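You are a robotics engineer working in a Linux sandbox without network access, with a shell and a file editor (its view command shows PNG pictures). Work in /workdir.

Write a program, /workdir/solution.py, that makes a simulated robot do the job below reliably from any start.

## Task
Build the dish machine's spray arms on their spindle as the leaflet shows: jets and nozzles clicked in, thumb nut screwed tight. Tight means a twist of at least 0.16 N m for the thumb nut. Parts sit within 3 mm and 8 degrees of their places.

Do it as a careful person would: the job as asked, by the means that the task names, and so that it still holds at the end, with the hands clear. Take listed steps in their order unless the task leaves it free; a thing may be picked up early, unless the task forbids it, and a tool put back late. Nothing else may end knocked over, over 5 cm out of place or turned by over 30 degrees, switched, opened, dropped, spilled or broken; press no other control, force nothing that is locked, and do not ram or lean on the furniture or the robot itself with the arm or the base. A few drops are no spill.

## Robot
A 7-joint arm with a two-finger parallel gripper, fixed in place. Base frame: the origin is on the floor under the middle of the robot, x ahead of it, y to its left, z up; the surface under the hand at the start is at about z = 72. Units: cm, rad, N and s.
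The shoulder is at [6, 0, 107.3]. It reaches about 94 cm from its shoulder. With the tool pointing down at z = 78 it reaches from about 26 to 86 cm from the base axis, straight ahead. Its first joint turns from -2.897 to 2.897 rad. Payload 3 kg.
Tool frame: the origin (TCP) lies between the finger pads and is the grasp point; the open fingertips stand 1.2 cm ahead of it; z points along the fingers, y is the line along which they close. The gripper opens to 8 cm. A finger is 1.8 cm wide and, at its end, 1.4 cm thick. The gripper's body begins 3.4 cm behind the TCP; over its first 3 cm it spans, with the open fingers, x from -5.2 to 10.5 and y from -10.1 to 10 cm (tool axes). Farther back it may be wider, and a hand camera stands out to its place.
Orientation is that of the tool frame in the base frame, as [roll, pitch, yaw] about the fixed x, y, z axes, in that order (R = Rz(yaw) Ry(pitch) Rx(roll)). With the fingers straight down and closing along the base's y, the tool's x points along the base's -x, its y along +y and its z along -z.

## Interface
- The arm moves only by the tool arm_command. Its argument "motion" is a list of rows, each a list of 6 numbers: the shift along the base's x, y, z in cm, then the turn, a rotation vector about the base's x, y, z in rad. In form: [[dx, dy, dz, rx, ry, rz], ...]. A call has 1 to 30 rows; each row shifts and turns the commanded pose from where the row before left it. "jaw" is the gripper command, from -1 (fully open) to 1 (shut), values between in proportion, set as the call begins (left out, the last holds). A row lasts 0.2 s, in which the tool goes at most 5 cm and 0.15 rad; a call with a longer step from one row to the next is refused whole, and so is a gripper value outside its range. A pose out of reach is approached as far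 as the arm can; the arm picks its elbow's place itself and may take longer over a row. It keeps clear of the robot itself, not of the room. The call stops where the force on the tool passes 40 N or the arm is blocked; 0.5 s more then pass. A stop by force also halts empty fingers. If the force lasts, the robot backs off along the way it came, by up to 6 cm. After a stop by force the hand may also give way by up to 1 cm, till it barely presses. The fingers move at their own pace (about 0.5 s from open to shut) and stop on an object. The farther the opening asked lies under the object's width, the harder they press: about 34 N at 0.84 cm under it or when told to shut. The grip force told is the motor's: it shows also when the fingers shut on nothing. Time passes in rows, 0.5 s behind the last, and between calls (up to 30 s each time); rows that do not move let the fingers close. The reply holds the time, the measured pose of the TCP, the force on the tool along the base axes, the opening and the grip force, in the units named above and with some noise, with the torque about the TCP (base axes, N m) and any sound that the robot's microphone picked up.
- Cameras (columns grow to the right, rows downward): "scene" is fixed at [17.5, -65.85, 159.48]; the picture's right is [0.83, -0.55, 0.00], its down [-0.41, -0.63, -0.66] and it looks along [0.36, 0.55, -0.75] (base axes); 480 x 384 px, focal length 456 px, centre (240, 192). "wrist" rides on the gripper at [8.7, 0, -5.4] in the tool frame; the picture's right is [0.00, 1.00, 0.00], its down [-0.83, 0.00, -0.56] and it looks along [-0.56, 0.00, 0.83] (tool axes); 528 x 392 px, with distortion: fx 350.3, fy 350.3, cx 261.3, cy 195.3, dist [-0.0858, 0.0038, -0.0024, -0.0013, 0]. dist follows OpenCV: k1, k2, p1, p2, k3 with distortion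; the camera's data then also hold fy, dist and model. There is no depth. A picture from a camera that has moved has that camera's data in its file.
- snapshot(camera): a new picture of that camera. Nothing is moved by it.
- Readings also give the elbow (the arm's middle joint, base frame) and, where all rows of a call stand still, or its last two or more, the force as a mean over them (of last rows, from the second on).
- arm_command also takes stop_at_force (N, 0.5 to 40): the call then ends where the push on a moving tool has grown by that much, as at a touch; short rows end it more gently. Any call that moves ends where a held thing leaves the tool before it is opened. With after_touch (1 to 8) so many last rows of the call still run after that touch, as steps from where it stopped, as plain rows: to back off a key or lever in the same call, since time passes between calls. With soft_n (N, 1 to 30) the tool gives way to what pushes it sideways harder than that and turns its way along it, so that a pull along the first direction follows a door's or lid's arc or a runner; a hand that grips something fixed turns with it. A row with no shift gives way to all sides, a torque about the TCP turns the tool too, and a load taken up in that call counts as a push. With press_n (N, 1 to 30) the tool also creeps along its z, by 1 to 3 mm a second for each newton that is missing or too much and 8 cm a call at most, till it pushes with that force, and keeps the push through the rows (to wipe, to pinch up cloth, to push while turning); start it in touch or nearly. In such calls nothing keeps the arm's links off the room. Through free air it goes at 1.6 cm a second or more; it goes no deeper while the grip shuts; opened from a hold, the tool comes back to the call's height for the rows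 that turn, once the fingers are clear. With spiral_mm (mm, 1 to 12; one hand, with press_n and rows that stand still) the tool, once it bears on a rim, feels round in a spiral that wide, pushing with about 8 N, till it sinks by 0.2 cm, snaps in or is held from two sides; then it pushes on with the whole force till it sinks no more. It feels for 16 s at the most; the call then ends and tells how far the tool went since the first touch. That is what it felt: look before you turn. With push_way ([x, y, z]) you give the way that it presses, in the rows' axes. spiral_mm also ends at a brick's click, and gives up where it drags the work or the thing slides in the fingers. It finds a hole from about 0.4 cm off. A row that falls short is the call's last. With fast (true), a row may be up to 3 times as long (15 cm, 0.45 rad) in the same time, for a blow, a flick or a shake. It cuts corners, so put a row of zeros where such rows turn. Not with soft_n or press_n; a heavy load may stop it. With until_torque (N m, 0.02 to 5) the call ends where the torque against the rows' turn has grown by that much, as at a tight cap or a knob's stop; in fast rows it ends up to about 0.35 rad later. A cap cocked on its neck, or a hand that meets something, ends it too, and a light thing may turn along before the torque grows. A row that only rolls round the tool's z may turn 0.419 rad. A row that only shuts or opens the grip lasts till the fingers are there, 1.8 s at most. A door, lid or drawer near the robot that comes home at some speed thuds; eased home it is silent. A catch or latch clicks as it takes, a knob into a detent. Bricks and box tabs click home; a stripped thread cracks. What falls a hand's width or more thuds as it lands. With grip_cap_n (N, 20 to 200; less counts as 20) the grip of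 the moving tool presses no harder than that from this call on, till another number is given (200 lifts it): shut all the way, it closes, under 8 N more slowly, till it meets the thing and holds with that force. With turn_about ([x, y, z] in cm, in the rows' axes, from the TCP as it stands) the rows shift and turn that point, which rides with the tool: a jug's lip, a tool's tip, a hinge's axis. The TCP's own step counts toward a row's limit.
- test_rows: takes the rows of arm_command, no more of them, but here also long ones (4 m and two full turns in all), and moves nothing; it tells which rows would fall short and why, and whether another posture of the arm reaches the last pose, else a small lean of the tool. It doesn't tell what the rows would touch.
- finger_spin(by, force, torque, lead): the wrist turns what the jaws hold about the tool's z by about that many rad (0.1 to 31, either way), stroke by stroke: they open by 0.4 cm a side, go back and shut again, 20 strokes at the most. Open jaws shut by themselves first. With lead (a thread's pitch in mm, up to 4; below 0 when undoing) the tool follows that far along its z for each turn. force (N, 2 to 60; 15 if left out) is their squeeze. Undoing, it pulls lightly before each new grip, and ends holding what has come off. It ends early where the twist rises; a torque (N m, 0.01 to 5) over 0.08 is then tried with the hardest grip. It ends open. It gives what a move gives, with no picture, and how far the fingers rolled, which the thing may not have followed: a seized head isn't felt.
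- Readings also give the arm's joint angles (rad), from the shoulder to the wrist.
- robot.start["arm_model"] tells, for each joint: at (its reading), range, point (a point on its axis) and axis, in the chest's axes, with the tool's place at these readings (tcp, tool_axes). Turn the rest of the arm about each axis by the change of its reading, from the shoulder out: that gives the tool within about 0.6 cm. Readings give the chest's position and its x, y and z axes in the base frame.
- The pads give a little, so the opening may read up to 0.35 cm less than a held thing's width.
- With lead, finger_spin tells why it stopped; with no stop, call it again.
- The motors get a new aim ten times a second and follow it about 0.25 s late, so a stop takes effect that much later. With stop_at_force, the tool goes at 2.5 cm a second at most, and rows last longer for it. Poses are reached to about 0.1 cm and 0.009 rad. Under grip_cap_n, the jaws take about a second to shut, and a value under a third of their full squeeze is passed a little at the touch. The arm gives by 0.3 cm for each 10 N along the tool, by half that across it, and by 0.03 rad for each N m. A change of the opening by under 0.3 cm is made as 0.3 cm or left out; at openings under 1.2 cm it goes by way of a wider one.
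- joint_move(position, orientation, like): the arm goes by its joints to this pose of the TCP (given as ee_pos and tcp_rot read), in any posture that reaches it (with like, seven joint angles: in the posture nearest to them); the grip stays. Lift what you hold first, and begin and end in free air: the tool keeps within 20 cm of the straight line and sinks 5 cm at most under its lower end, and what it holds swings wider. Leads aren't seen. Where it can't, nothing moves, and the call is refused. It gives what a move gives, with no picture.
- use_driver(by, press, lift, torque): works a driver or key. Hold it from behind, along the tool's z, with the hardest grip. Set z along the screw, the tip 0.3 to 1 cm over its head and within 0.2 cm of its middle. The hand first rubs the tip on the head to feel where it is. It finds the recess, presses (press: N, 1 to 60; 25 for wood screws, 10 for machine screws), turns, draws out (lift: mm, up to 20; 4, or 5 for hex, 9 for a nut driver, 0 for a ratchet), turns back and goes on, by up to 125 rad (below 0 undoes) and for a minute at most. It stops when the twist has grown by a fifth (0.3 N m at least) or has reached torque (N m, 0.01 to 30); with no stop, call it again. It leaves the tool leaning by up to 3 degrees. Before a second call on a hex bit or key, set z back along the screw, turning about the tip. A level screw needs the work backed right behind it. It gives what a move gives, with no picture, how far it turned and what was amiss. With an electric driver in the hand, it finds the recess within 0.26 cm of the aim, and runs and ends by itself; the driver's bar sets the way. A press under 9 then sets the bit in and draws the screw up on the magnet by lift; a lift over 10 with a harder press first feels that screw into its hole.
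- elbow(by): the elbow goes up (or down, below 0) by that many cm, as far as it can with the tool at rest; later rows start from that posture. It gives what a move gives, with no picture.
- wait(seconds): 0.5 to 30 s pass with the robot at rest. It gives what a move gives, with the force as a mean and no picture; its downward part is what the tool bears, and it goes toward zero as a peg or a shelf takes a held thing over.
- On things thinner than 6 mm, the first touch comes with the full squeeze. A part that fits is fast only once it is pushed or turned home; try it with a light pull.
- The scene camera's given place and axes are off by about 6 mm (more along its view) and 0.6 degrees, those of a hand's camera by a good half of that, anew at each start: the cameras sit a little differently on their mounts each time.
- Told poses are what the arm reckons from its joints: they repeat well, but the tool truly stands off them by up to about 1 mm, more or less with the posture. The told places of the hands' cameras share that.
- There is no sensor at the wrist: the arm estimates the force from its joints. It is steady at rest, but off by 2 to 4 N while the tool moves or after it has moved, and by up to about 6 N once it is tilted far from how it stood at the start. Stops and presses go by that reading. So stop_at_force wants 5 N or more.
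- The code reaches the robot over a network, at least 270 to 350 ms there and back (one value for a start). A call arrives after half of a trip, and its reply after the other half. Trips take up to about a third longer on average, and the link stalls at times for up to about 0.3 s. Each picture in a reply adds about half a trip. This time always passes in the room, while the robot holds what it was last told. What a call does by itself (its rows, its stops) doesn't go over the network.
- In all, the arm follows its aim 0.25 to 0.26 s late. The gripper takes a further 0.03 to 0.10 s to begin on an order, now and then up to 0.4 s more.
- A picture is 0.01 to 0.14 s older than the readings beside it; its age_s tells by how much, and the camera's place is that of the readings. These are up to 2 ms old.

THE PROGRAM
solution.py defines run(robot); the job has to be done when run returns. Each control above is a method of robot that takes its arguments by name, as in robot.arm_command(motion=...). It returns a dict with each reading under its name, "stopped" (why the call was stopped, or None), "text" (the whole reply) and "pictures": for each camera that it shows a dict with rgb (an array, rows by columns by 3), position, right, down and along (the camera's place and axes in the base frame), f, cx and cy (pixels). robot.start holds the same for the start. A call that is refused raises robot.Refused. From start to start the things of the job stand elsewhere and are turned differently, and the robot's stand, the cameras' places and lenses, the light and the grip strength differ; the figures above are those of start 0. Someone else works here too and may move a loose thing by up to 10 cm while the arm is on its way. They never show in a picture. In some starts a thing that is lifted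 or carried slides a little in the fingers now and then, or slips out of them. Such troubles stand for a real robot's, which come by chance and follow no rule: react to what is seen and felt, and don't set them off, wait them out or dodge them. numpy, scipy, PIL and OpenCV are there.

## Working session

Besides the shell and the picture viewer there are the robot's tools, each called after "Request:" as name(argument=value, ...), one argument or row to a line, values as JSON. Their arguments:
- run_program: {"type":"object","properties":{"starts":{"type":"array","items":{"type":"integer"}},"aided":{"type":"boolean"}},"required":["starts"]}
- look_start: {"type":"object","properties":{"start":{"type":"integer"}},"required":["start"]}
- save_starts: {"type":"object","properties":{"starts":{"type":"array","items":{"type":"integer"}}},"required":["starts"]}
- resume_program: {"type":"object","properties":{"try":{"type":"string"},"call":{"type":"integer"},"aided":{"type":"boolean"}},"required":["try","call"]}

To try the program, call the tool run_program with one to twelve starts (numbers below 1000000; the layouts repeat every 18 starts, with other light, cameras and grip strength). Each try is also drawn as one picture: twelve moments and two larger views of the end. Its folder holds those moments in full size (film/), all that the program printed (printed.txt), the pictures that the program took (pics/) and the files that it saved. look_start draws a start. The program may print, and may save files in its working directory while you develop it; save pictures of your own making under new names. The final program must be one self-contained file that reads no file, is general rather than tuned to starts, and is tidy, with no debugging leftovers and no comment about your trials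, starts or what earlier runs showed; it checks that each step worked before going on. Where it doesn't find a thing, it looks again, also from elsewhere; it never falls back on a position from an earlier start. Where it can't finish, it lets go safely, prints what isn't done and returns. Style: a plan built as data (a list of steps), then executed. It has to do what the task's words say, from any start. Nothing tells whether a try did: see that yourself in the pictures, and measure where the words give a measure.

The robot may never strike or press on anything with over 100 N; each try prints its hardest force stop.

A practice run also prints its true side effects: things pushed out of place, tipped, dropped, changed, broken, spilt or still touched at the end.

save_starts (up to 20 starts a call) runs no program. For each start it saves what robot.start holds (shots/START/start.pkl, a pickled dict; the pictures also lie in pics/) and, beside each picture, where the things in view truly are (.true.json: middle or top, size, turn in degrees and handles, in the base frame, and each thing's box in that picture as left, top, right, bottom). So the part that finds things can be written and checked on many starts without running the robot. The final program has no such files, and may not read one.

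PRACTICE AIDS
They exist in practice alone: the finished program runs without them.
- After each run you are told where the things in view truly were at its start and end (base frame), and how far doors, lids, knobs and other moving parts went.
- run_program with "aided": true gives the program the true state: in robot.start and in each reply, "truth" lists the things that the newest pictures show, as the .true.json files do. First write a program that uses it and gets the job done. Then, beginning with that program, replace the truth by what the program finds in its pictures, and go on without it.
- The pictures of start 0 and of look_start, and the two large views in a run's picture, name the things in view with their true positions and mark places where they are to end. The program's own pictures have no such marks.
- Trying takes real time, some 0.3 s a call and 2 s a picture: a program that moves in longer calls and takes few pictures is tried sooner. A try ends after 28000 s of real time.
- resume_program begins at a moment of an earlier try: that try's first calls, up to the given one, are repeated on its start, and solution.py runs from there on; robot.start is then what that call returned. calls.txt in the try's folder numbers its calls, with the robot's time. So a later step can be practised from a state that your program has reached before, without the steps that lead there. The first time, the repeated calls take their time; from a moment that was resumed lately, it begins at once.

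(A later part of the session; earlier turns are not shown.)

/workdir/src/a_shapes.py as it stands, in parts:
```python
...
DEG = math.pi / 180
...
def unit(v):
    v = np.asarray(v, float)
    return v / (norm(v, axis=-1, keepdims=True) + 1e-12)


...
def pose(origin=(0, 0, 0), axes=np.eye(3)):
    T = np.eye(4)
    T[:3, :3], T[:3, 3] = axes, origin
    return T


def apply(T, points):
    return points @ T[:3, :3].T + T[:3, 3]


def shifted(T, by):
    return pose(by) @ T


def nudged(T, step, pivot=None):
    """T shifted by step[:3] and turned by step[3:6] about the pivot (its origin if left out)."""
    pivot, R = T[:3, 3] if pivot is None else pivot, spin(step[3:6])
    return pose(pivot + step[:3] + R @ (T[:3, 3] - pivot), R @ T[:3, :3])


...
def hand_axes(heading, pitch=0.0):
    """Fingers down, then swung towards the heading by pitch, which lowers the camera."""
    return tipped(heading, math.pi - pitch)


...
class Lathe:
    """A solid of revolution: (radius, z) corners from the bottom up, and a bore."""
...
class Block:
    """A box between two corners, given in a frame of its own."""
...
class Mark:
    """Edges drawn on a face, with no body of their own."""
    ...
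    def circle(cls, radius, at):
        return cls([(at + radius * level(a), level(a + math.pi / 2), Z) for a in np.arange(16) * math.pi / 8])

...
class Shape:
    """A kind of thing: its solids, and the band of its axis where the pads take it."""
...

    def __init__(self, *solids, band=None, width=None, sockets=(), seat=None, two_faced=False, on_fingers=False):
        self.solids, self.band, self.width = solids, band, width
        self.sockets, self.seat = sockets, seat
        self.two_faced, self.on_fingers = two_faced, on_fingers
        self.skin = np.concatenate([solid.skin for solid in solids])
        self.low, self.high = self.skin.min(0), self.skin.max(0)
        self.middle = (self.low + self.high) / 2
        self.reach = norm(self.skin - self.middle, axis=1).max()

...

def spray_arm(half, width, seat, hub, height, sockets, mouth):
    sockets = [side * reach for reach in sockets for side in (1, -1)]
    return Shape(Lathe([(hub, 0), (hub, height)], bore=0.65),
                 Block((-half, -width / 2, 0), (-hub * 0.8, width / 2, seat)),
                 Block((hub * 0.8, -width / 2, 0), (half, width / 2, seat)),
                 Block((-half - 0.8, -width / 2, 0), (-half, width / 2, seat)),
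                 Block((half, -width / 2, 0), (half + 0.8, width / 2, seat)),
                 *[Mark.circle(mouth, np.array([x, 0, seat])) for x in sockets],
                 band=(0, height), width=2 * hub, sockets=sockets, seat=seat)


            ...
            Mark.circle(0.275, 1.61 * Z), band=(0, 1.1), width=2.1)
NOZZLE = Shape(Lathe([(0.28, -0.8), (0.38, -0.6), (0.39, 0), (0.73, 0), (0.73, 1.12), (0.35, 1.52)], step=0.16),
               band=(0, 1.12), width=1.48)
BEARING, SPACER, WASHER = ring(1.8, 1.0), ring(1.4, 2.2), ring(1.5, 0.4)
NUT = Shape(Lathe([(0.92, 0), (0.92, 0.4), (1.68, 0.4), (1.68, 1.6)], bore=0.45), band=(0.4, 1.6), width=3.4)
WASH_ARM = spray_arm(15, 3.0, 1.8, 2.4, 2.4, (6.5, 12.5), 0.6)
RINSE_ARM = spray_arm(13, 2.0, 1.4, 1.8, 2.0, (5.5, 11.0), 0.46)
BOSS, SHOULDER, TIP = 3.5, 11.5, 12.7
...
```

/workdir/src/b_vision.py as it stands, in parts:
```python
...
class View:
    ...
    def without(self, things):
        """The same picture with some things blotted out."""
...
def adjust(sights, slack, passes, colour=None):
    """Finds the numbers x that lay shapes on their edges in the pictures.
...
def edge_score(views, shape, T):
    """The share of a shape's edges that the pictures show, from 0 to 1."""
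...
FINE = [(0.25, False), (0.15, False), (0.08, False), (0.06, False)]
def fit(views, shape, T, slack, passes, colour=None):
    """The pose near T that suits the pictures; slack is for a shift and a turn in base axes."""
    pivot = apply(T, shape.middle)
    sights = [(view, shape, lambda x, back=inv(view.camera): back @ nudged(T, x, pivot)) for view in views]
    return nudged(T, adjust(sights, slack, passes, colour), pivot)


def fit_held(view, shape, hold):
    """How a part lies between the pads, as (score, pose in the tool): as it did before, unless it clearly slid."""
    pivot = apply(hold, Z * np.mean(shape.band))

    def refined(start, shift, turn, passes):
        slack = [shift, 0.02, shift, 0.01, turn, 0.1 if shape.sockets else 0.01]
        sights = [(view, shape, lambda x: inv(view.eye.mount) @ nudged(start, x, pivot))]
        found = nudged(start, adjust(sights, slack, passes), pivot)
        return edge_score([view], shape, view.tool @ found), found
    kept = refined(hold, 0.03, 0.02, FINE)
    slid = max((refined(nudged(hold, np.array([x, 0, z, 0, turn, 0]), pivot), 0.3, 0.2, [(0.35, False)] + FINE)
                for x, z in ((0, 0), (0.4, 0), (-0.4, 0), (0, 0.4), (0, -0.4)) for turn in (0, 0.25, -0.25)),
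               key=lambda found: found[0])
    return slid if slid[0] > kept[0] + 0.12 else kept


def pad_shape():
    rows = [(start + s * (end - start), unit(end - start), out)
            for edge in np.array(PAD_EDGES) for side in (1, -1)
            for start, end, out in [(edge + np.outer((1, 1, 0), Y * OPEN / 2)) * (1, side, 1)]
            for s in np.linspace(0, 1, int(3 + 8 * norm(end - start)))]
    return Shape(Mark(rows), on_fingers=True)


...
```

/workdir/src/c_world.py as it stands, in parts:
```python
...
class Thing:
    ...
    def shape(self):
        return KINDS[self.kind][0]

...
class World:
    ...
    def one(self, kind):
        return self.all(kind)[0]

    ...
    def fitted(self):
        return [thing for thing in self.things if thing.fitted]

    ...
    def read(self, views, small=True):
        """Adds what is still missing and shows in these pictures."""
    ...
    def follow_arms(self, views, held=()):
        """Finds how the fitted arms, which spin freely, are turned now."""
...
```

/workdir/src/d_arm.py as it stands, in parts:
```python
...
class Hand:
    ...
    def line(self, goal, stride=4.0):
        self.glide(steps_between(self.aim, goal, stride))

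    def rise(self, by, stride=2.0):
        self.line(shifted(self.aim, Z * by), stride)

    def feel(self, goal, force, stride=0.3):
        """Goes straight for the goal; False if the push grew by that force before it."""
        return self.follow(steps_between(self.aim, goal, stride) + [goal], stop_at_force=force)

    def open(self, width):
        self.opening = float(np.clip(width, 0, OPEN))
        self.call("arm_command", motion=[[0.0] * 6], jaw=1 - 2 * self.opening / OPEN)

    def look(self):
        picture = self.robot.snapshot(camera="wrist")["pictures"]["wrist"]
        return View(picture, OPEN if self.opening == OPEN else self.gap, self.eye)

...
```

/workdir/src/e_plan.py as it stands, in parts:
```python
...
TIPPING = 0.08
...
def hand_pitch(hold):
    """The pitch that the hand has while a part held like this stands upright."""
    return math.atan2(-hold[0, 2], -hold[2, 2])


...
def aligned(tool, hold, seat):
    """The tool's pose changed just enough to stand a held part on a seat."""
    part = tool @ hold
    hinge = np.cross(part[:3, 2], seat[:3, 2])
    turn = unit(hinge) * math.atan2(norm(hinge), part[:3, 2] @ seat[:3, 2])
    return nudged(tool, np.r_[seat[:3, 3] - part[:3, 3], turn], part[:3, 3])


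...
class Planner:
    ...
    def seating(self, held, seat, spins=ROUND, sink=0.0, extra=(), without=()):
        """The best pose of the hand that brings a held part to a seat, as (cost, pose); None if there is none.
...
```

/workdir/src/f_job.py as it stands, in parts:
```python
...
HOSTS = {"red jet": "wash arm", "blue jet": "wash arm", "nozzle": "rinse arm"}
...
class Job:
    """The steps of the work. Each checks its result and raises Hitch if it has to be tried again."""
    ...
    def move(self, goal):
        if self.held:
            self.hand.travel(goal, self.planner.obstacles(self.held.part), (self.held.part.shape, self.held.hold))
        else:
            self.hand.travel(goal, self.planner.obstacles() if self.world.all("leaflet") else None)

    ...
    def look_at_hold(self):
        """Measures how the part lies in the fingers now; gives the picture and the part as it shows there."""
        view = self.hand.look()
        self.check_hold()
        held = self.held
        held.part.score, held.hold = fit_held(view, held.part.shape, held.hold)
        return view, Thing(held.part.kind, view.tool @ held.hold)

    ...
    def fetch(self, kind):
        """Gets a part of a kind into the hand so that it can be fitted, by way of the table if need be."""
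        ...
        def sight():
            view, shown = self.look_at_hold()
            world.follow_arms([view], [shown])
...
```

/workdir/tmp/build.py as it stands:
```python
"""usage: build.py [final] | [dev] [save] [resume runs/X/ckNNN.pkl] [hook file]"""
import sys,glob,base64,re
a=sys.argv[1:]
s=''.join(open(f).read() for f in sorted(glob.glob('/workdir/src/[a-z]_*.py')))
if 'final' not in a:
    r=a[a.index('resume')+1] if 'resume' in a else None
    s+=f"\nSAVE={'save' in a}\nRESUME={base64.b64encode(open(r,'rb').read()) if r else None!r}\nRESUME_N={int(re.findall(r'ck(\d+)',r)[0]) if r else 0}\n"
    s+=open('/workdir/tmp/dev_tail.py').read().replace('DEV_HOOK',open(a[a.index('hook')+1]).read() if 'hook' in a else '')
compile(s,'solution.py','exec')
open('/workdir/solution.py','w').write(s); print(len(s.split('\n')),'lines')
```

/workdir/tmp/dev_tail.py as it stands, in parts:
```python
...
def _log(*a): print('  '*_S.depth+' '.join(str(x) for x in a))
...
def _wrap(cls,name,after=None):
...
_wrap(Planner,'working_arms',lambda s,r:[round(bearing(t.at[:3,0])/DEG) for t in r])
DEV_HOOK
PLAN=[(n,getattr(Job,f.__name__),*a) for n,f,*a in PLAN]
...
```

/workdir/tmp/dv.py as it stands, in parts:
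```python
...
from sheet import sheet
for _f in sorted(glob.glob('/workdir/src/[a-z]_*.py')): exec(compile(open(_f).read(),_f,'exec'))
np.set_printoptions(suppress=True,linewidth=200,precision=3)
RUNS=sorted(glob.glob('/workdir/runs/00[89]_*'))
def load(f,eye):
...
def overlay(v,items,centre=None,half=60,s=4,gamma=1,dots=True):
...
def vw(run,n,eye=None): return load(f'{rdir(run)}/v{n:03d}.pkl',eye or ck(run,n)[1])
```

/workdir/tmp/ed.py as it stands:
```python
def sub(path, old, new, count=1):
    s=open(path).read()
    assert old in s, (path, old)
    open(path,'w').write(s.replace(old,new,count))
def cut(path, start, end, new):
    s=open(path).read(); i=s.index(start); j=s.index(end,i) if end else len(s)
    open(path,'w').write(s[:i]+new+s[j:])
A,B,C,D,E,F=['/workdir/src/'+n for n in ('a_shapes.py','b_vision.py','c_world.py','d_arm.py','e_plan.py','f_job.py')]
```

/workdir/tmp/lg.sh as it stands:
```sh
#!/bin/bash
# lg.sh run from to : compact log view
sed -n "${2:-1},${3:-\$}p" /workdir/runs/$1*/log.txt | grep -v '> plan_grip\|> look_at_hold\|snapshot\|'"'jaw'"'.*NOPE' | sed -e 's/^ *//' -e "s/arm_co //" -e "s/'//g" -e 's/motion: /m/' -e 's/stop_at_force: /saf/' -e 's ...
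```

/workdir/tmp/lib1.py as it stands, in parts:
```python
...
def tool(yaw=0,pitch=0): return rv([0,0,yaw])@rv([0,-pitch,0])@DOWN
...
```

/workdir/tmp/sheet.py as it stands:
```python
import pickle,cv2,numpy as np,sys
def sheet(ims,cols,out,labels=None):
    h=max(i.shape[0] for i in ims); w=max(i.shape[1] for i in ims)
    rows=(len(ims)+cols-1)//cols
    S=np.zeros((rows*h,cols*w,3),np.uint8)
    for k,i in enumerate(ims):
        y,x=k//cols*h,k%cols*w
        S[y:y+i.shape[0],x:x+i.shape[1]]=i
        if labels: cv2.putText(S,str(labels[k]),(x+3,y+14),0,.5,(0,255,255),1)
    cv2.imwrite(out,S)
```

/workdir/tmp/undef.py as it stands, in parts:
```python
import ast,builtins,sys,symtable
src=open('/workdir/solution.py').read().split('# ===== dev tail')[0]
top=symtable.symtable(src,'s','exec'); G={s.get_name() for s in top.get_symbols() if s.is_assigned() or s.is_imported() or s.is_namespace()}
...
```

View /workdir/tmp/a.png

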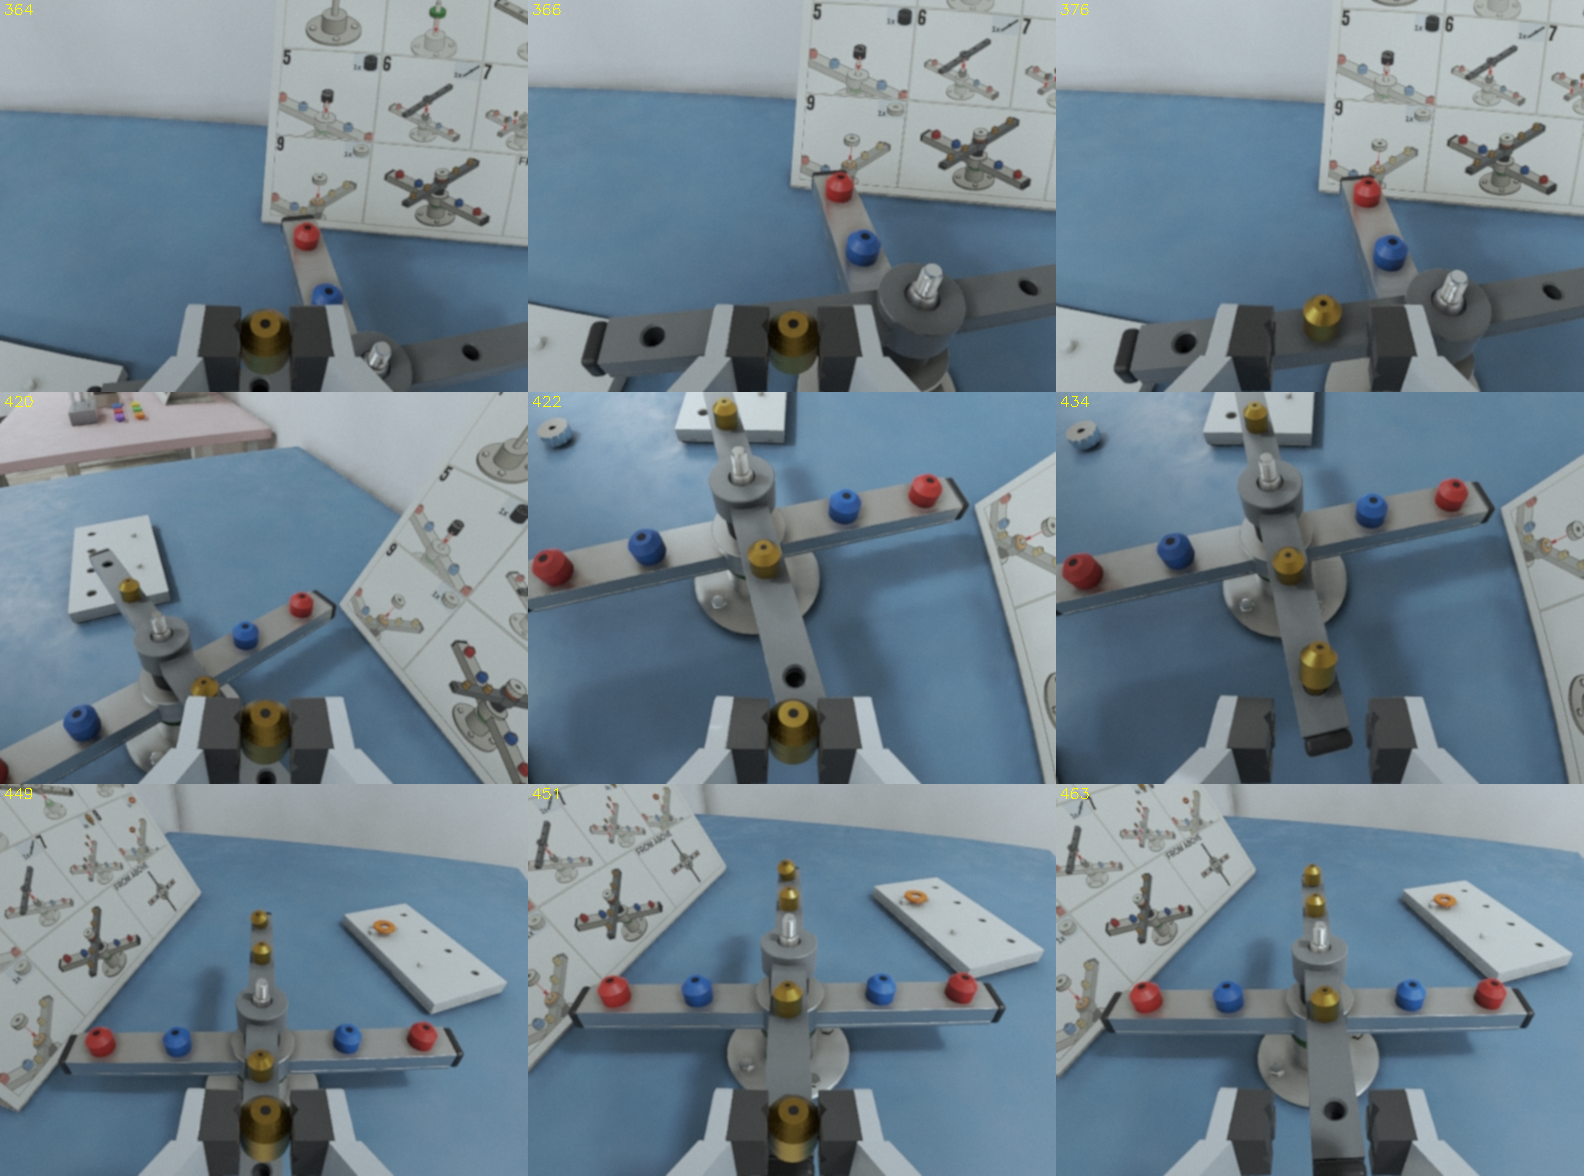

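```bash
cd /workdir && W=130 tmp/lg.sh 015 | grep -A12 -B3 "m26, saf6\|m2[0-9], saf6\|m[0-9]*, saf6}" | grep "saf\|look_at_hold\|jaw" | sed -e 's/stopped in row.*\[/ /' -e 's/stopped in row.*//' | cut -c1-125 | head -70; grep -n "snap" runs/015_start3/log.txt | grep heard | cut -c1-30; grep -o "tyaw=[0-9.]*$" runs/015_start3/log.txt | tail -8
```

```text
#192 {m25, saf6} p=[67.77, -13.91, 79.79] F=[1.8, -6.3, 5.4] gap=1.97  "
#193 {m16, saf14} p=[67.77, -13.91, 79.78] F=[1.4, -4.3, 6.9] gap=1.97  "
#194 {m16, saf22} p=[67.79, -13.91, 79.37] F=[1.5, -4.4, 6.2] gap=1.99  heard: snap, "
#195 {m1, jaw: 0.18} p=[67.76, -13.88, 79.41] F=[4.8, -5.1, 8.5] gap=3.23 
#199 {m1, jaw: 0.1} p=[67.23, -11.42, 82.66] F=[2.1, -4.4, 0.8] gap=3.58 
#218 {m25, saf6} p=[55.19, -18.11, 79.59] F=[0.9, 1.4, 2.5] gap=1.97  "
#219 {m15, saf14} p=[55.2, -18.14, 79.38] F=[2.7, 2.2, 5.7] gap=1.97  "
#220 {m13, saf22} p=[55.2, -18.16, 79.3] F=[1.3, 2.0, 3.4] gap=1.97  heard: snap, "
#221 {m1, jaw: 0.18} p=[54.96, -18.18, 79.32] F=[-3.9, -1.2, 8.1] gap=3.16 
#225 {m1, jaw: 0.1} p=[55.5, -20.39, 82.58] F=[2.2, 0.7, 1.8] gap=3.58 
#245 {m29, saf6} p=[49.37, -19.09, 79.09] F=[2.5, -5.7, 2.4] gap=1.97  "
#246 {m16, saf14} p=[49.34, -19.09, 78.93] F=[2.5, -5.4, 6.8] gap=1.97  "
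#247 {m15, saf22} p=[49.31, -19.13, 78.8] F=[2.1, -5.4, 8.5] gap=1.99  heard: snap, "
#248 {m1, jaw: 0.18} p=[49.29, -19.15, 78.81] F=[1.9, -4.9, 3.6] gap=3.28 
#252 {m1, jaw: 0.1} p=[48.6, -16.59, 82.43] F=[2.6, -6.4, 1.3] gap=3.58 
#271 {m29, saf6} p=[73.43, -12.21, 79.06] F=[0.7, -3.3, 5.5] gap=1.97  "
#272 {m16, saf14} p=[73.48, -12.29, 78.98] F=[-0.4, -4.4, 7.9] gap=1.97  "
#273 {m15, saf22} p=[73.5, -12.31, 78.79] F=[-0.2, -4.4, 9.1] gap=1.97  heard: snap, "
#274 {m1, jaw: 0.18} p=[73.53, -12.31, 78.84] F=[2.4, -5.0, 3.6] gap=3.25 
= look_at_hold o=[0.67 0. 0.54] pitch=110.5 y=0.00 nozzle@[ 32.11 -48.05 76.77] tilt=90 s=0.59 | err=[ 0.01 -0.05 -0.03] ttil
#346 {m11, saf6} p=[32.13, -47.92, 73.57] F=[0.7, -1.0, 3.1] gap=1.39 
#347 {m1, jaw: 0.33} p=[32.13, -47.92, 73.57] F=[0.7, -1.0, 3.3] gap=2.69 
#349 {m1, jaw: 0.26} p=[32.08, -47.91, 79.57] F=[1.1, -0.2, 1.2] gap=3.0 
#353 {m1, jaw: 0.26} p=[31.67, -47.2, 83.39] F=[2.5, -1.3, 2.6] gap=3.0 
#369 {m23, saf6} p=[59.24, -10.82, 84.05] F=[0.4, 0.6, 3.9] gap=1.37  "
#370 {m18, saf14} p=[59.33, -10.8, 83.75] F=[2.1, 0.0, 4.1] gap=1.37  "
#371 {m16, saf22} p=[59.31, -10.8, 83.31] F=[1.6, 1.2, 6.2] gap=1.37  heard: snap, "
#372 {m1, jaw: 0.33} p=[59.23, -10.57, 83.33] F=[0.7, 3.3, 6.4] gap=2.56 
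#397 {m23, saf6} p=[62.37, -21.7, 83.98] F=[2.8, -0.3, 3.0] gap=1.36  "
#398 {m18, saf14} p=[62.36, -21.68, 83.61] F=[1.9, -0.8, 1.4] gap=1.36  heard: snap, "
#399 {m1, jaw: 0.33} p=[62.3, -21.74, 83.62] F=[2.9, 0.4, 1.0] gap=2.66 
#403 {m1, jaw: 0.26} p=[60.21, -23.06, 86.61] F=[3.0, -1.2, 1.7] gap=2.95 
#425 {m26, saf6} p=[64.58, -26.9, 83.68] F=[2.6, 0.9, 3.5] gap=1.36  "
#426 {m14, saf14} p=[64.61, -26.79, 83.46] F=[0.7, 4.1, 7.8] gap=1.39  "
#427 {m13, saf22} p=[64.53, -26.81, 82.85] F=[0.7, 11.3, 23.0] gap=1.39 
#428 {m2, saf30} p=[64.53, -26.81, 82.84] F=[0.8, 11.3, 22.8] gap=1.39 
#429 {m2, saf36} p=[64.53, -26.8, 82.84] F=[0.8, 11.4, 22.8] gap=1.39 
#430 {m1, jaw: 0.33} p=[64.57, -26.8, 83.14] F=[4.1, 0.3, 1.3] gap=2.67 
#454 {m26, saf6} p=[58.4, -4.76, 83.68] F=[2.9, -5.6, 5.4] gap=1.39  "
#455 {m19, saf14} p=[58.46, -4.72, 83.59] F=[1.6, -3.7, 6.3] gap=1.39  "
#456 {m18, saf22} p=[58.46, -4.68, 82.71] F=[0.7, -3.1, 12.6] gap=1.39  "
#457 {m11, saf30} p=[58.52, -4.68, 82.33] F=[-2.2, 0.5, 35.8] gap=1.39 
#458 {m2, saf36} p=[58.53, -4.68, 82.33] F=[-2.0, 0.5, 35.7] gap=1.39 
#459 {m1, jaw: 0.33} p=[58.49, -4.67, 82.82] F=[2.3, -4.8, 1.4] gap=2.69 
45:  #194 arm_co {'motion': 16
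94:  #220 arm_co {'motion': 13
144:  #247 arm_co {'motion': 1
193:  #273 arm_co {'motion': 1
371:  #371 arm_co {'motion': 1
421:  #398 arm_co {'motion': 1
tyaw=74.0
tyaw=47.0
tyaw=47.0
tyaw=47.0
tyaw=47.0
tyaw=47.0
```

```bash
cd /workdir && export OMP_NUM_THREADS=1 OPENBLAS_NUM_THREADS=1 && python - <<'E'
exec(open('tmp/ed.py').read())
sub(A,"(0.73, 1.12), (0.35, 1.52)], step=0.16),\n               band","(0.73, 1.12), (0.41, 1.52)], step=0.16),\n               Mark.circle(0.15, 1.52 * Z), band")
E
python tmp/mc.py nozzle 013,014,015 12
```

```text
18
0 0.679 err [-0.027 -0.061 -0.019] [0.044 0.03  0.108]
1 0.708 err [-0.037 -0.06   0.012] [0.032 0.022 0.108]
2 0.714 err [-0.046 -0.059  0.035] [0.028 0.021 0.115]
3 0.715 err [-0.05  -0.056  0.047] [0.025 0.024 0.116]
4 0.715 err [-0.052 -0.054  0.053] [0.025 0.027 0.119]
[[  0.28   -0.8     0.276  -0.782 173.   ]
 [  0.38   -0.6     0.361  -0.649 144.   ]
 [  0.39    0.      0.391  -0.004 101.   ]
 [  0.73    0.      0.717   0.006 455.   ]
 [  0.73    1.12    0.717   1.114 441.   ]
 [  0.41    1.52    0.381   1.524 180.   ]
 [  0.15    1.52    0.128   1.552 194.   ]]
```

View /workdir/tmp/a.png

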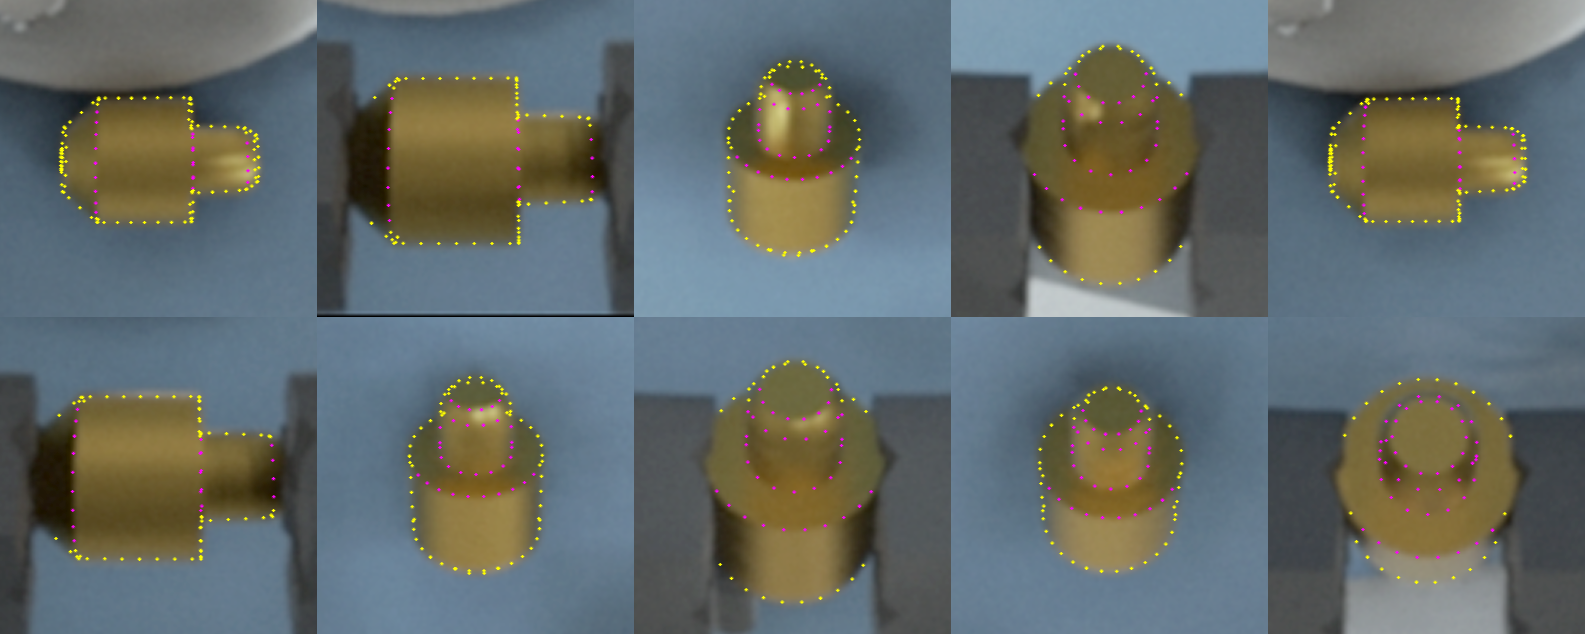

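```bash
cd /workdir && export OMP_NUM_THREADS=1 OPENBLAS_NUM_THREADS=1 && python - <<'E'
exec(open('tmp/ed.py').read())
cut(A,"NOZZLE = Shape(","BEARING, SPACER",'''NOZZLE = Shape(Lathe([(0.28, -0.79), (0.38, -0.63), (0.385, 0), (0.72, 0), (0.72, 1.12), (0.39, 1.52)], step=0.16),
               Mark.circle(0.135, 1.53 * Z), band=(0, 1.12), width=1.46)
''')
E
cat > tmp/h1.py <<'E'
exec(open('tmp/dv.py').read())
ims=[];lab=[]
for n,o,p in ((362,(-1.05,0,.77),-85),(364,(-1.05,0,.77),-85),(366,(-1.05,0,.77),-85),(416,(-1.05,0,.77),-85),(420,(-1.02,0,.77),-85),(422,(-1.02,0,.77),-85),(446,(-1.05,0,.78),-84),(449,(-1.05,0,.78),-84),(451,(-1.05,0,.78),-84),(394,(-1.05,0,.77),-85)):
    v=vw('015',n); h=pose(o,hand_axes(0,p*DEG).T)
    s,h2=fit_held(v,NOZZLE,h); print(n,round(s,2),h2[:3,3],round(hand_pitch(h2)/DEG,1))
    ims.append(overlay(v,[(NOZZLE,v.tool@h2)],half=40,s=4,gamma=.7)); lab.append(n)
sheet(ims,5,'tmp/a.png',lab)
E
python tmp/h1.py
```

```text
362 0.68 [-1.031 -0.003  0.789] -85.1
364 0.67 [-1.037 -0.003  0.783] -85.2
366 0.64 [-1.037 -0.003  0.785] -85.0
416 0.69 [-1.037 -0.005  0.774] -85.2
420 0.6 [-0.992 -0.003  0.803] -85.8
422 0.66 [-0.987 -0.003  0.808] -85.6
446 0.76 [-0.886 -0.003  0.617] -84.6
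449 0.62 [-1.057 -0.001  0.76 ] -83.9
451 0.74 [-0.844 -0.005  0.564] -85.7
394 0.68 [-0.817 -0.004  0.786] -83.9
```

View /workdir/tmp/a.png

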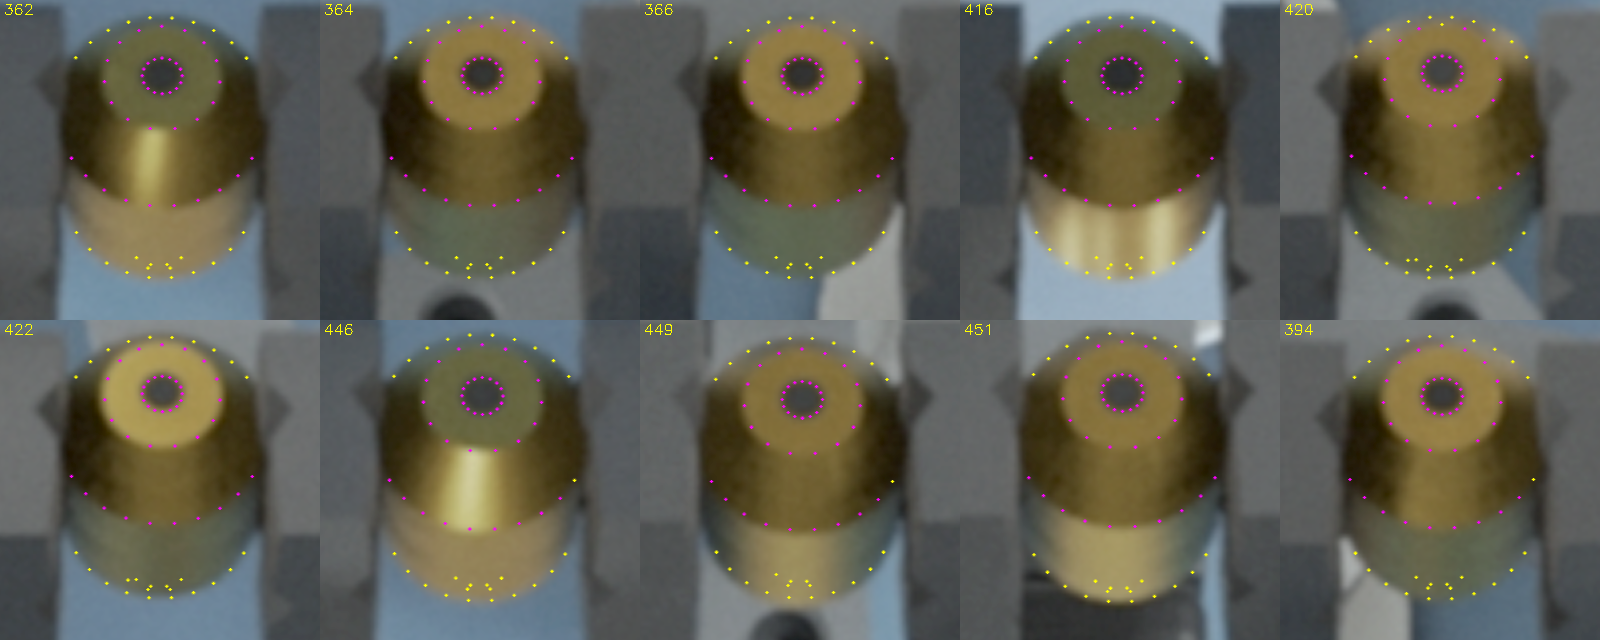

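```bash
cd /workdir && export OMP_NUM_THREADS=1 OPENBLAS_NUM_THREADS=1 && python - <<'E'
exec(open('tmp/ed.py').read())
cut(B,"def fit_held(","def pad_shape",'''def fit_held(view, shape, hold):
    """How a part lies between the pads, as (score, pose in the tool): as it did before, unless it clearly slid.

    One picture tells little about depth, so the part is taken to slide along the fingers or across the line of sight.
    """
    pivot = apply(hold, Z * np.mean(shape.band))
    slide = Z if abs(hold[2, 2]) > 0.7 else unit(np.cross(pivot - view.eye.mount[:3, 3], -Y))
    axes = np.c_[np.cross(Y, slide), Y, slide]

    def refined(start, shift, turn, passes):
        def moved(x):
            return nudged(start, np.r_[axes @ x[:3], x[3:]], pivot)
        slack = [0.03, 0.02, shift, 0.01, turn, 0.1 if shape.sockets else 0.01]
        found = moved(adjust([(view, shape, lambda x: inv(view.eye.mount) @ moved(x))], slack, passes))
        return edge_score([view], shape, view.tool @ found), found
    kept = refined(hold, 0.08, 0.03, FINE)
    slid = max((refined(nudged(hold, np.r_[slide * shift, Y * turn], pivot), 0.3, 0.2, [(0.35, False)] + FINE)
                for shift in (0, 0.4, -0.4, 0.8) for turn in (0, 0.25, -0.25)), key=lambda found: found[0])
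    return slid if slid[0] > kept[0] + 0.12 else kept


''')
sub(A,'''    def __init__(self, *solids, band=None, width=None, sockets=(), seat=None, two_faced=False, on_fingers=False):
        self.solids, self.band, self.width = solids, band, width
        self.sockets, self.seat = sockets, seat
''','''    def __init__(self, *solids, band=None, width=None, two_faced=False, on_fingers=False):
        self.solids, self.band, self.width = solids, band, width
        self.sockets, self.seat = (), None
''')
cut(A,"def spray_arm(","JET = ",'''class SprayArm(Shape):
    """A bar along x with a hub and end caps. Its sockets are given by their reach along the bar."""

    def __init__(self, half, bar, seat, hub, height, reaches, mouth):
        sockets, stops = [side * reach for reach in reaches for side in (1, -1)], (hub * 0.8, half, half + 0.8)
        super().__init__(Lathe([(hub, 0), (hub, height)], bore=0.65),
                         *[Block((min(ends), -bar / 2, 0), (max(ends), bar / 2, seat))
                           for side in (1, -1) for ends in side * np.array([stops[:2], stops[1:]])],
                         *[Mark.circle(mouth, np.array([x, 0, seat])) for x in sockets],
                         band=(0, height), width=2 * hub)
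        self.sockets, self.seat, self.bar = sockets, seat, bar
        self.socket = Shape(Mark.circle(mouth, 0 * Z), Mark([(x * X + side * bar / 2 * Y, X, side * Y)
                                                             for x in np.linspace(-1.5, 1.5, 6) for side in (1, -1)]))


''')
sub(A,"WASH_ARM = spray_arm(","WASH_ARM = SprayArm(")
sub(A,"RINSE_ARM = spray_arm(","RINSE_ARM = SprayArm(")
sub(D,'''    def rise(self''','''    def creep(self, goal):
        """A short move that also makes up for how far the tool stands off its aim."""
        self.aim = self.measured
        self.line(goal, 0.5)

    def rise(self''')
E
python tmp/h1.py; cat > tmp/hk1.py <<'E'
def plug(self,kind,reach):
    hand, world = self.hand, self.world
    arm, sink = world.one(HOSTS[kind]), TIPPING * abs(reach)
    held = self.fetch(kind); part=held.part; stem=-part.shape.low[2]
    seat=lambda: arm.at @ pose((reach, 0, arm.shape.seat))
    tool=self.planner.seating(held, seat(), sink=sink)[1]
    fw=unit(tool[:3,2]*(1,1,0))
    self.move(shifted(tool,Z*7-4*fw)); view,shown=self.look_at_hold(); world.follow_arms([view],[shown])
    for off in OFFS:
        tool=aligned(tool,held.hold,seat())
        hand.line(shifted(tool,Z*(stem+.8)-4.6*fw),1.5)
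        view,shown=self.look_at_hold(); world.follow_arms([view],[shown])
        v=[view.without([shown]+[t for t in world.fitted() if t.small])]
        s=fit(v,arm.shape.socket,seat(),[.15,.15,.002,.001,.001,.005],FINE)
        _log('SOCKET',(s-seat())[:3,3],round(edge_score(v,arm.shape.socket,s),2),'off',off,'fw',fw)
        s=shifted(s,off[0]*fw+off[1]*np.cross(Z,fw))
        tool=aligned(tool,held.hold,s)
        hand.line(shifted(tool,Z*(stem+.9)),1.5)
        for up in (.55,.25): hand.creep(shifted(tool,Z*(stem+up)))
        _log('ERR',(hand.measured-tool)[:3,3])
        hand.aim=hand.measured
        hand.heard=''
        hand.feel(shifted(tool,-Z*(sink+1)),5,.1)
        _log('DEPTH',(hand.measured-tool)[:3,3]); hand.look()
        if 'snap' in hand.heard: break
        hand.creep(shifted(tool,Z*(stem+.8)))
    raise SystemError
OFFS=[(0,0),(.1,0),(-.1,0),(0,.1),(.2,0),(-.2,0),(0,.2),(0,-.2),(.3,0),(-.3,0),(0,.3),(.5,0),(0,0)]
Job.plug=plug; _wrap(Job,'plug')
E
python tmp/build.py save resume runs/015_start3/ck434.pkl hook tmp/hk1.py; sed -n 1,3p runs/015_start3/calls.txt | cut -c1-150; grep -n "^ *43[2-5]\b" runs/015_start3/calls.txt | cut -c1-120
```

```text
362 0.69 [-1.029 -0.003  0.792] -85.0
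364 0.68 [-1.034 -0.003  0.786] -85.1
366 0.64 [-1.034 -0.004  0.789] -84.9
416 0.69 [-1.036 -0.004  0.775] -85.2
420 0.62 [-0.984 -0.004  0.813] -85.7
422 0.69 [-0.978 -0.003  0.82 ] -85.4
446 0.64 [-1.062 -0.     0.742] -84.6
449 0.62 [-1.06  -0.001  0.749] -84.2
451 0.59 [-1.058 -0.     0.754] -84.0
394 0.62 [-0.986 -0.004  0.86 ] -85.4
1988 lines
1 0.9 s arm_command
2 4.3 s arm_command
3 4.7 s snapshot
432:432 960.5 s arm_command
433:433 960.8 s snapshot
434:434 962.7 s arm_command
435:435 967.1 s arm_command
```

```bash
cd /workdir && cat > tmp/build.py <<'E'
"""usage: build.py [final] | [dev] [save] [resume RUN NNN] [call N] [hook file]"""
import sys,glob,base64,re
a=sys.argv[1:]
s=''.join(open(f).read() for f in sorted(glob.glob('/workdir/src/[a-z]_*.py')))
if 'final' not in a:
    r=None;n=0
    if 'resume' in a:
        d=glob.glob('/workdir/runs/'+a[a.index('resume')+1]+'*')[0]; n=int(a[a.index('resume')+2]); r=f'{d}/ck{n:03d}.pkl'
        if 'call' in a: n=int(a[a.index('call')+1])
        else: n=max(int(l.split()[0]) for l in open(d+'/calls.txt') if l.split()[0].isdigit() and int(l.split()[0])<=n and 'snapshot' not in l)
        print('try',d.split('/')[-1],'call',n)
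    s+=f"\nSAVE={'save' in a}\nRESUME={base64.b64encode(open(r,'rb').read()) if r else None!r}\nRESUME_N={n}\n"
    s+=open('/workdir/tmp/dev_tail.py').read().replace('DEV_HOOK',open(a[a.index('hook')+1]).read() if 'hook' in a else '')
compile(s,'solution.py','exec')
open('/workdir/solution.py','w').write(s); print(len(s.split('\n')),'lines')
E
python tmp/build.py save resume 015 434 call 432 hook tmp/hk1.py
```

```text
try 015_start3 call 432
1988 lines
```

Request:
resume_program(
  try="015_start3",
  call=432,
  aided=true,
)

```text
start 3: the program ran to its end; ended at 1179 s after 121 calls; force stops 0; side effects: wa nozzle2 is still touched; picture: runs/016_start3/film.png
truly, at the start (base frame, cm): arm bearing middle [58.3, 24.9, 72.5], turned 139.0 degrees; wash arm middle [72.2, 2.8, 73.2], turned 88.0 degrees; arm spacer middle [57.7, -23.8, 73.1], turned 74.0 degrees; rinse arm middle [65.5, -43.4, 73.0], turned -90.0 degrees; thrust washer middle [51.5, -42.6, 74.8], turned -56.0 degrees; red jet middle [46.2, 8.8, 73.0], turned -165.0 degrees; blue jet middle [42.8, -21.7, 73.0], turned 88.0 degrees; blue jet middle [70.9, -20.8, 73.0], turned 168.0 degrees; red jet middle [47.1, -13.1, 73.0], turned -71.0 degrees; rinse nozzle middle [63.7, -10.6, 72.7], turned 61.0 degrees; rinse nozzle middle [73.2, -50.0, 72.7], turned 151.0 degrees; rinse nozzle middle [52.7, -24.4, 72.7], turned 61.0 degrees; rinse nozzle middle [51.2, -57.6, 72.7], turned 144.0 degrees; thumb nut middle [65.6, -21.9, 72.8], turned -12.0 degrees; nozzle rack middle [46.9, -40.8, 73.3], turned -56.0 degrees
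truly, at the end (base frame, cm): wash arm middle [61.5, -16.0, 77.7], turned 17.0 degrees; arm spacer middle [61.5, -16.0, 80.0], turned 77.0 degrees; rinse arm middle [61.5, -16.1, 82.1], turned -86.0 degrees; thrust washer middle [51.5, -42.6, 74.8], turned -56.0 degrees; red jet middle [73.4, -12.4, 78.6], turned 109.0 degrees; blue jet middle [67.7, -14.2, 78.6], turned 88.0 degrees; blue jet middle [55.2, -17.9, 78.6], turned -84.0 degrees; red jet middle [49.5, -19.6, 78.6], turned 106.0 degrees; rinse nozzle middle [61.9, -21.5, 83.0], turned 91.0 degrees; rinse nozzle middle [73.4, -49.6, 72.7], turned 61.0 degrees; rinse nozzle middle [60.7, -5.1, 84.4], turned -64.0 degrees; rinse nozzle middle [71.8, -11.5, 72.8], turned 29.0 degrees; thumb nut middle [38.1, 1.0, 72.8], turned 47.0 degrees; jet rack middle [57.5, 10.0, 73.2], turned -90.0 degrees; spray arm leaflet middle [90.9, -28.7, 85.3], turned -90.0 degrees; nozzle rack middle [46.9, -40.8, 73.3], turned -56.0 degrees
    return f(job,*a)
  File "solution.py", line 1895, in g
    r=f(self,*a,**k)
  File "solution.py", line 1944, in plug
    raise SystemError
SystemError
```

```bash
cd /workdir && W=210 tmp/lg.sh 016 | grep "SOCKET\|ERR\|DEPTH\|heard\|HITCH\|look_at_hold" | sed -e 's/stopped in row.*\[/ /' | cut -c1-150 | head -70
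```

```text
= look_at_hold o=[-0.98 -0. 0.77] pitch=-85.0 y=-0.00 nozzle@[ 37.99 -57.01 77.75] tilt=90 s=0.69 | err=[-0.01 -0.01 -0.05] ttilt=90 tyaw=-151.0 (0.2s
= look_at_hold o=[-0.98 -0.01 0.76] pitch=-85.2 y=-0.00 nozzle@[57.56 -1.6 89.82] tilt=0 s=0.70 | err=[-0.04 -0. 0.02] ttilt=0 tyaw=-64.0 (0.2s)
= look_at_hold o=[-0.98 -0.01 0.75] pitch=-85.3 y=-0.00 nozzle@[57.28 -0.9 84.38] tilt=0 s=0.66 | err=[-0.02 0. -0.02] ttilt=0 tyaw=-64.0 (0.2s)
SOCKET [-0. -0. -0.] 0.39 off (0, 0) fw [ 0.26 -0.97 -0. ]
ERR [-0.07 -0. 1.12]
DEPTH [ 0.02 -0.01 0.25]
= look_at_hold o=[-0.97 -0.01 0.75] pitch=-85.5 y=-0.00 nozzle@[57.3 -0.98 84.33] tilt=0 s=0.69 | err=[-0. 0.02 0.03] ttilt=0 tyaw=-64.0 (0.2s)
SOCKET [ 0.02 -0.01 0. ] 0.49 off (0.1, 0) fw [ 0.26 -0.97 -0. ]
ERR [0. 0.04 1.05]
DEPTH [-0.04 0.05 0.01]
= look_at_hold o=[-0.97 -0.01 0.69] pitch=-91.1 y=-0.00 nozzle@[56.67 -1.27 84.33] tilt=6 s=0.69 | err=[-0.03 0.03 0.03] ttilt=5 tyaw=-64.0 (0.2s)
SOCKET [-0.01 -0. -0. ] 0.44 off (-0.1, 0) fw [ 0.26 -0.97 -0. ]
ERR [0.03 0.02 1.06]
DEPTH [ 0.03 0.03 -0.01]
= look_at_hold o=[-0.97 -0. 0.69] pitch=-90.5 y=-0.00 nozzle@[56.6 -1.21 84.33] tilt=1 s=0.70 | err=[ 0. -0.01 -0.07] ttilt=2 tyaw=-64.0 (0.2s)
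SOCKET [-0.01 -0.01 -0. ] 0.47 off (0, 0.1) fw [ 0.26 -0.97 -0. ]
ERR [ 0.02 -0.02 1.04]
DEPTH [0. 0.02 0.17]
= look_at_hold o=[-0.96 -0. 0.69] pitch=-90.3 y=-0.00 nozzle@[56.6 -1.22 84.27] tilt=0 s=0.71 | err=[-0. -0.02 -0.03] ttilt=1 tyaw=-64.0 (0.3s)
SOCKET [-0.01 -0.02 0. ] 0.46 off (0.2, 0) fw [ 0.26 -0.97 -0. ]
ERR [-0.02 -0. 1.12]
DEPTH [ 0.06 -0.03 0.15]
= look_at_hold o=[-0.96 -0. 0.69] pitch=-90.3 y=-0.00 nozzle@[56.58 -1.24 84.36] tilt=0 s=0.71 | err=[-0.02 0.06 -0.04] ttilt=1 tyaw=-64.0 (0.2s)
SOCKET [-0. -0.01 -0. ] 0.48 off (-0.2, 0) fw [ 0.26 -0.97 -0. ]
ERR [-0.03 -0. 1.04]
DEPTH [ 0.05 0.05 -0.67]
= look_at_hold o=[-0.96 -0. 0.7 ] pitch=-88.8 y=-0.00 nozzle@[56.56 -1.3 84.41] tilt=1 s=0.66 | err=[-0.04 -0. 0.01] ttilt=3 tyaw=-64.0 (0.3s)
SOCKET [-0. -0. -0.] 0.36 off (0, 0.2) fw [ 0.26 -0.97 -0. ]
ERR [-0.12 0. 1.03]
DEPTH [-0.03 0.05 0.23]
= look_at_hold o=[-0.95 -0. 0.7 ] pitch=-89.4 y=-0.00 nozzle@[58.28 -0.89 84.35] tilt=1 s=0.69 | err=[-0.02 0.01 -0.05] ttilt=1 tyaw=-64.0 (0.2s)
SOCKET [ 0.01 0. -0. ] 0.45 off (0, -0.2) fw [ 0.26 -0.97 -0. ]
ERR [0.08 0.07 1. ]
DEPTH [0.1 0.03 0.19]
= look_at_hold o=[-0.94 -0. 0.7 ] pitch=-89.8 y=-0.00 nozzle@[58.39 -0.86 84.27] tilt=0 s=0.68 | err=[-0.01 -0.06 -0.03] ttilt=1 tyaw=-64.0 (0.2s)
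SOCKET [ 0. -0.02 0. ] 0.45 off (0.3, 0) fw [ 0.26 -0.97 -0. ]
ERR [ 0.01 -0.02 0.99]
DEPTH [ 0.02 -0.04 0.22]
= look_at_hold o=[-0.94 -0. 0.69] pitch=-90.0 y=-0.00 nozzle@[57.92 -0.87 84.31] tilt=0 s=0.68 | err=[-0.08 0.03 0.01] ttilt=1 tyaw=-64.0 (0.2s)
SOCKET [-0. -0.01 -0. ] 0.42 off (-0.3, 0) fw [ 0.26 -0.97 -0. ]
ERR [-0.04 0.03 1.05]
DEPTH [-0.03 0.03 0.11]
= look_at_hold o=[-0.94 -0. 0.69] pitch=-89.9 y=-0.00 nozzle@[57.98 -0.87 84.33] tilt=0 s=0.68 | err=[-0.02 0.03 -0.07] ttilt=1 tyaw=-64.0 (0.3s)
SOCKET [ 0. -0. -0.] 0.44 off (0, 0.3) fw [ 0.26 -0.97 -0. ]
ERR [-0.04 0.02 0.95]
DEPTH [-0.04 0. 0.19]
= look_at_hold o=[-0.93 -0. 0.7 ] pitch=-89.8 y=-0.00 nozzle@[57.93 -0.85 84.29] tilt=0 s=0.66 | err=[-0.07 -0.05 -0.01] ttilt=1 tyaw=-64.0 (0.3s)
SOCKET [-0. -0. 0.] 0.45 off (0.5, 0) fw [ 0.26 -0.97 -0. ]
ERR [0.01 0.04 1.05]
DEPTH [0.02 0.01 0.17]
= look_at_hold o=[-0.93 -0. 0.7 ] pitch=-89.8 y=-0.00 nozzle@[59.43 -0.64 84.29] tilt=0 s=0.66 | err=[-0.07 0.06 -0.01] ttilt=1 tyaw=-65.0 (0.3s)
SOCKET [ 0.01 -0.01 0. ] 0.38 off (0, 0) fw [ 0.26 -0.97 -0. ]
ERR [ 0.02 -0.03 1.08]
DEPTH [ 0.09 0.01 -0. ]
```

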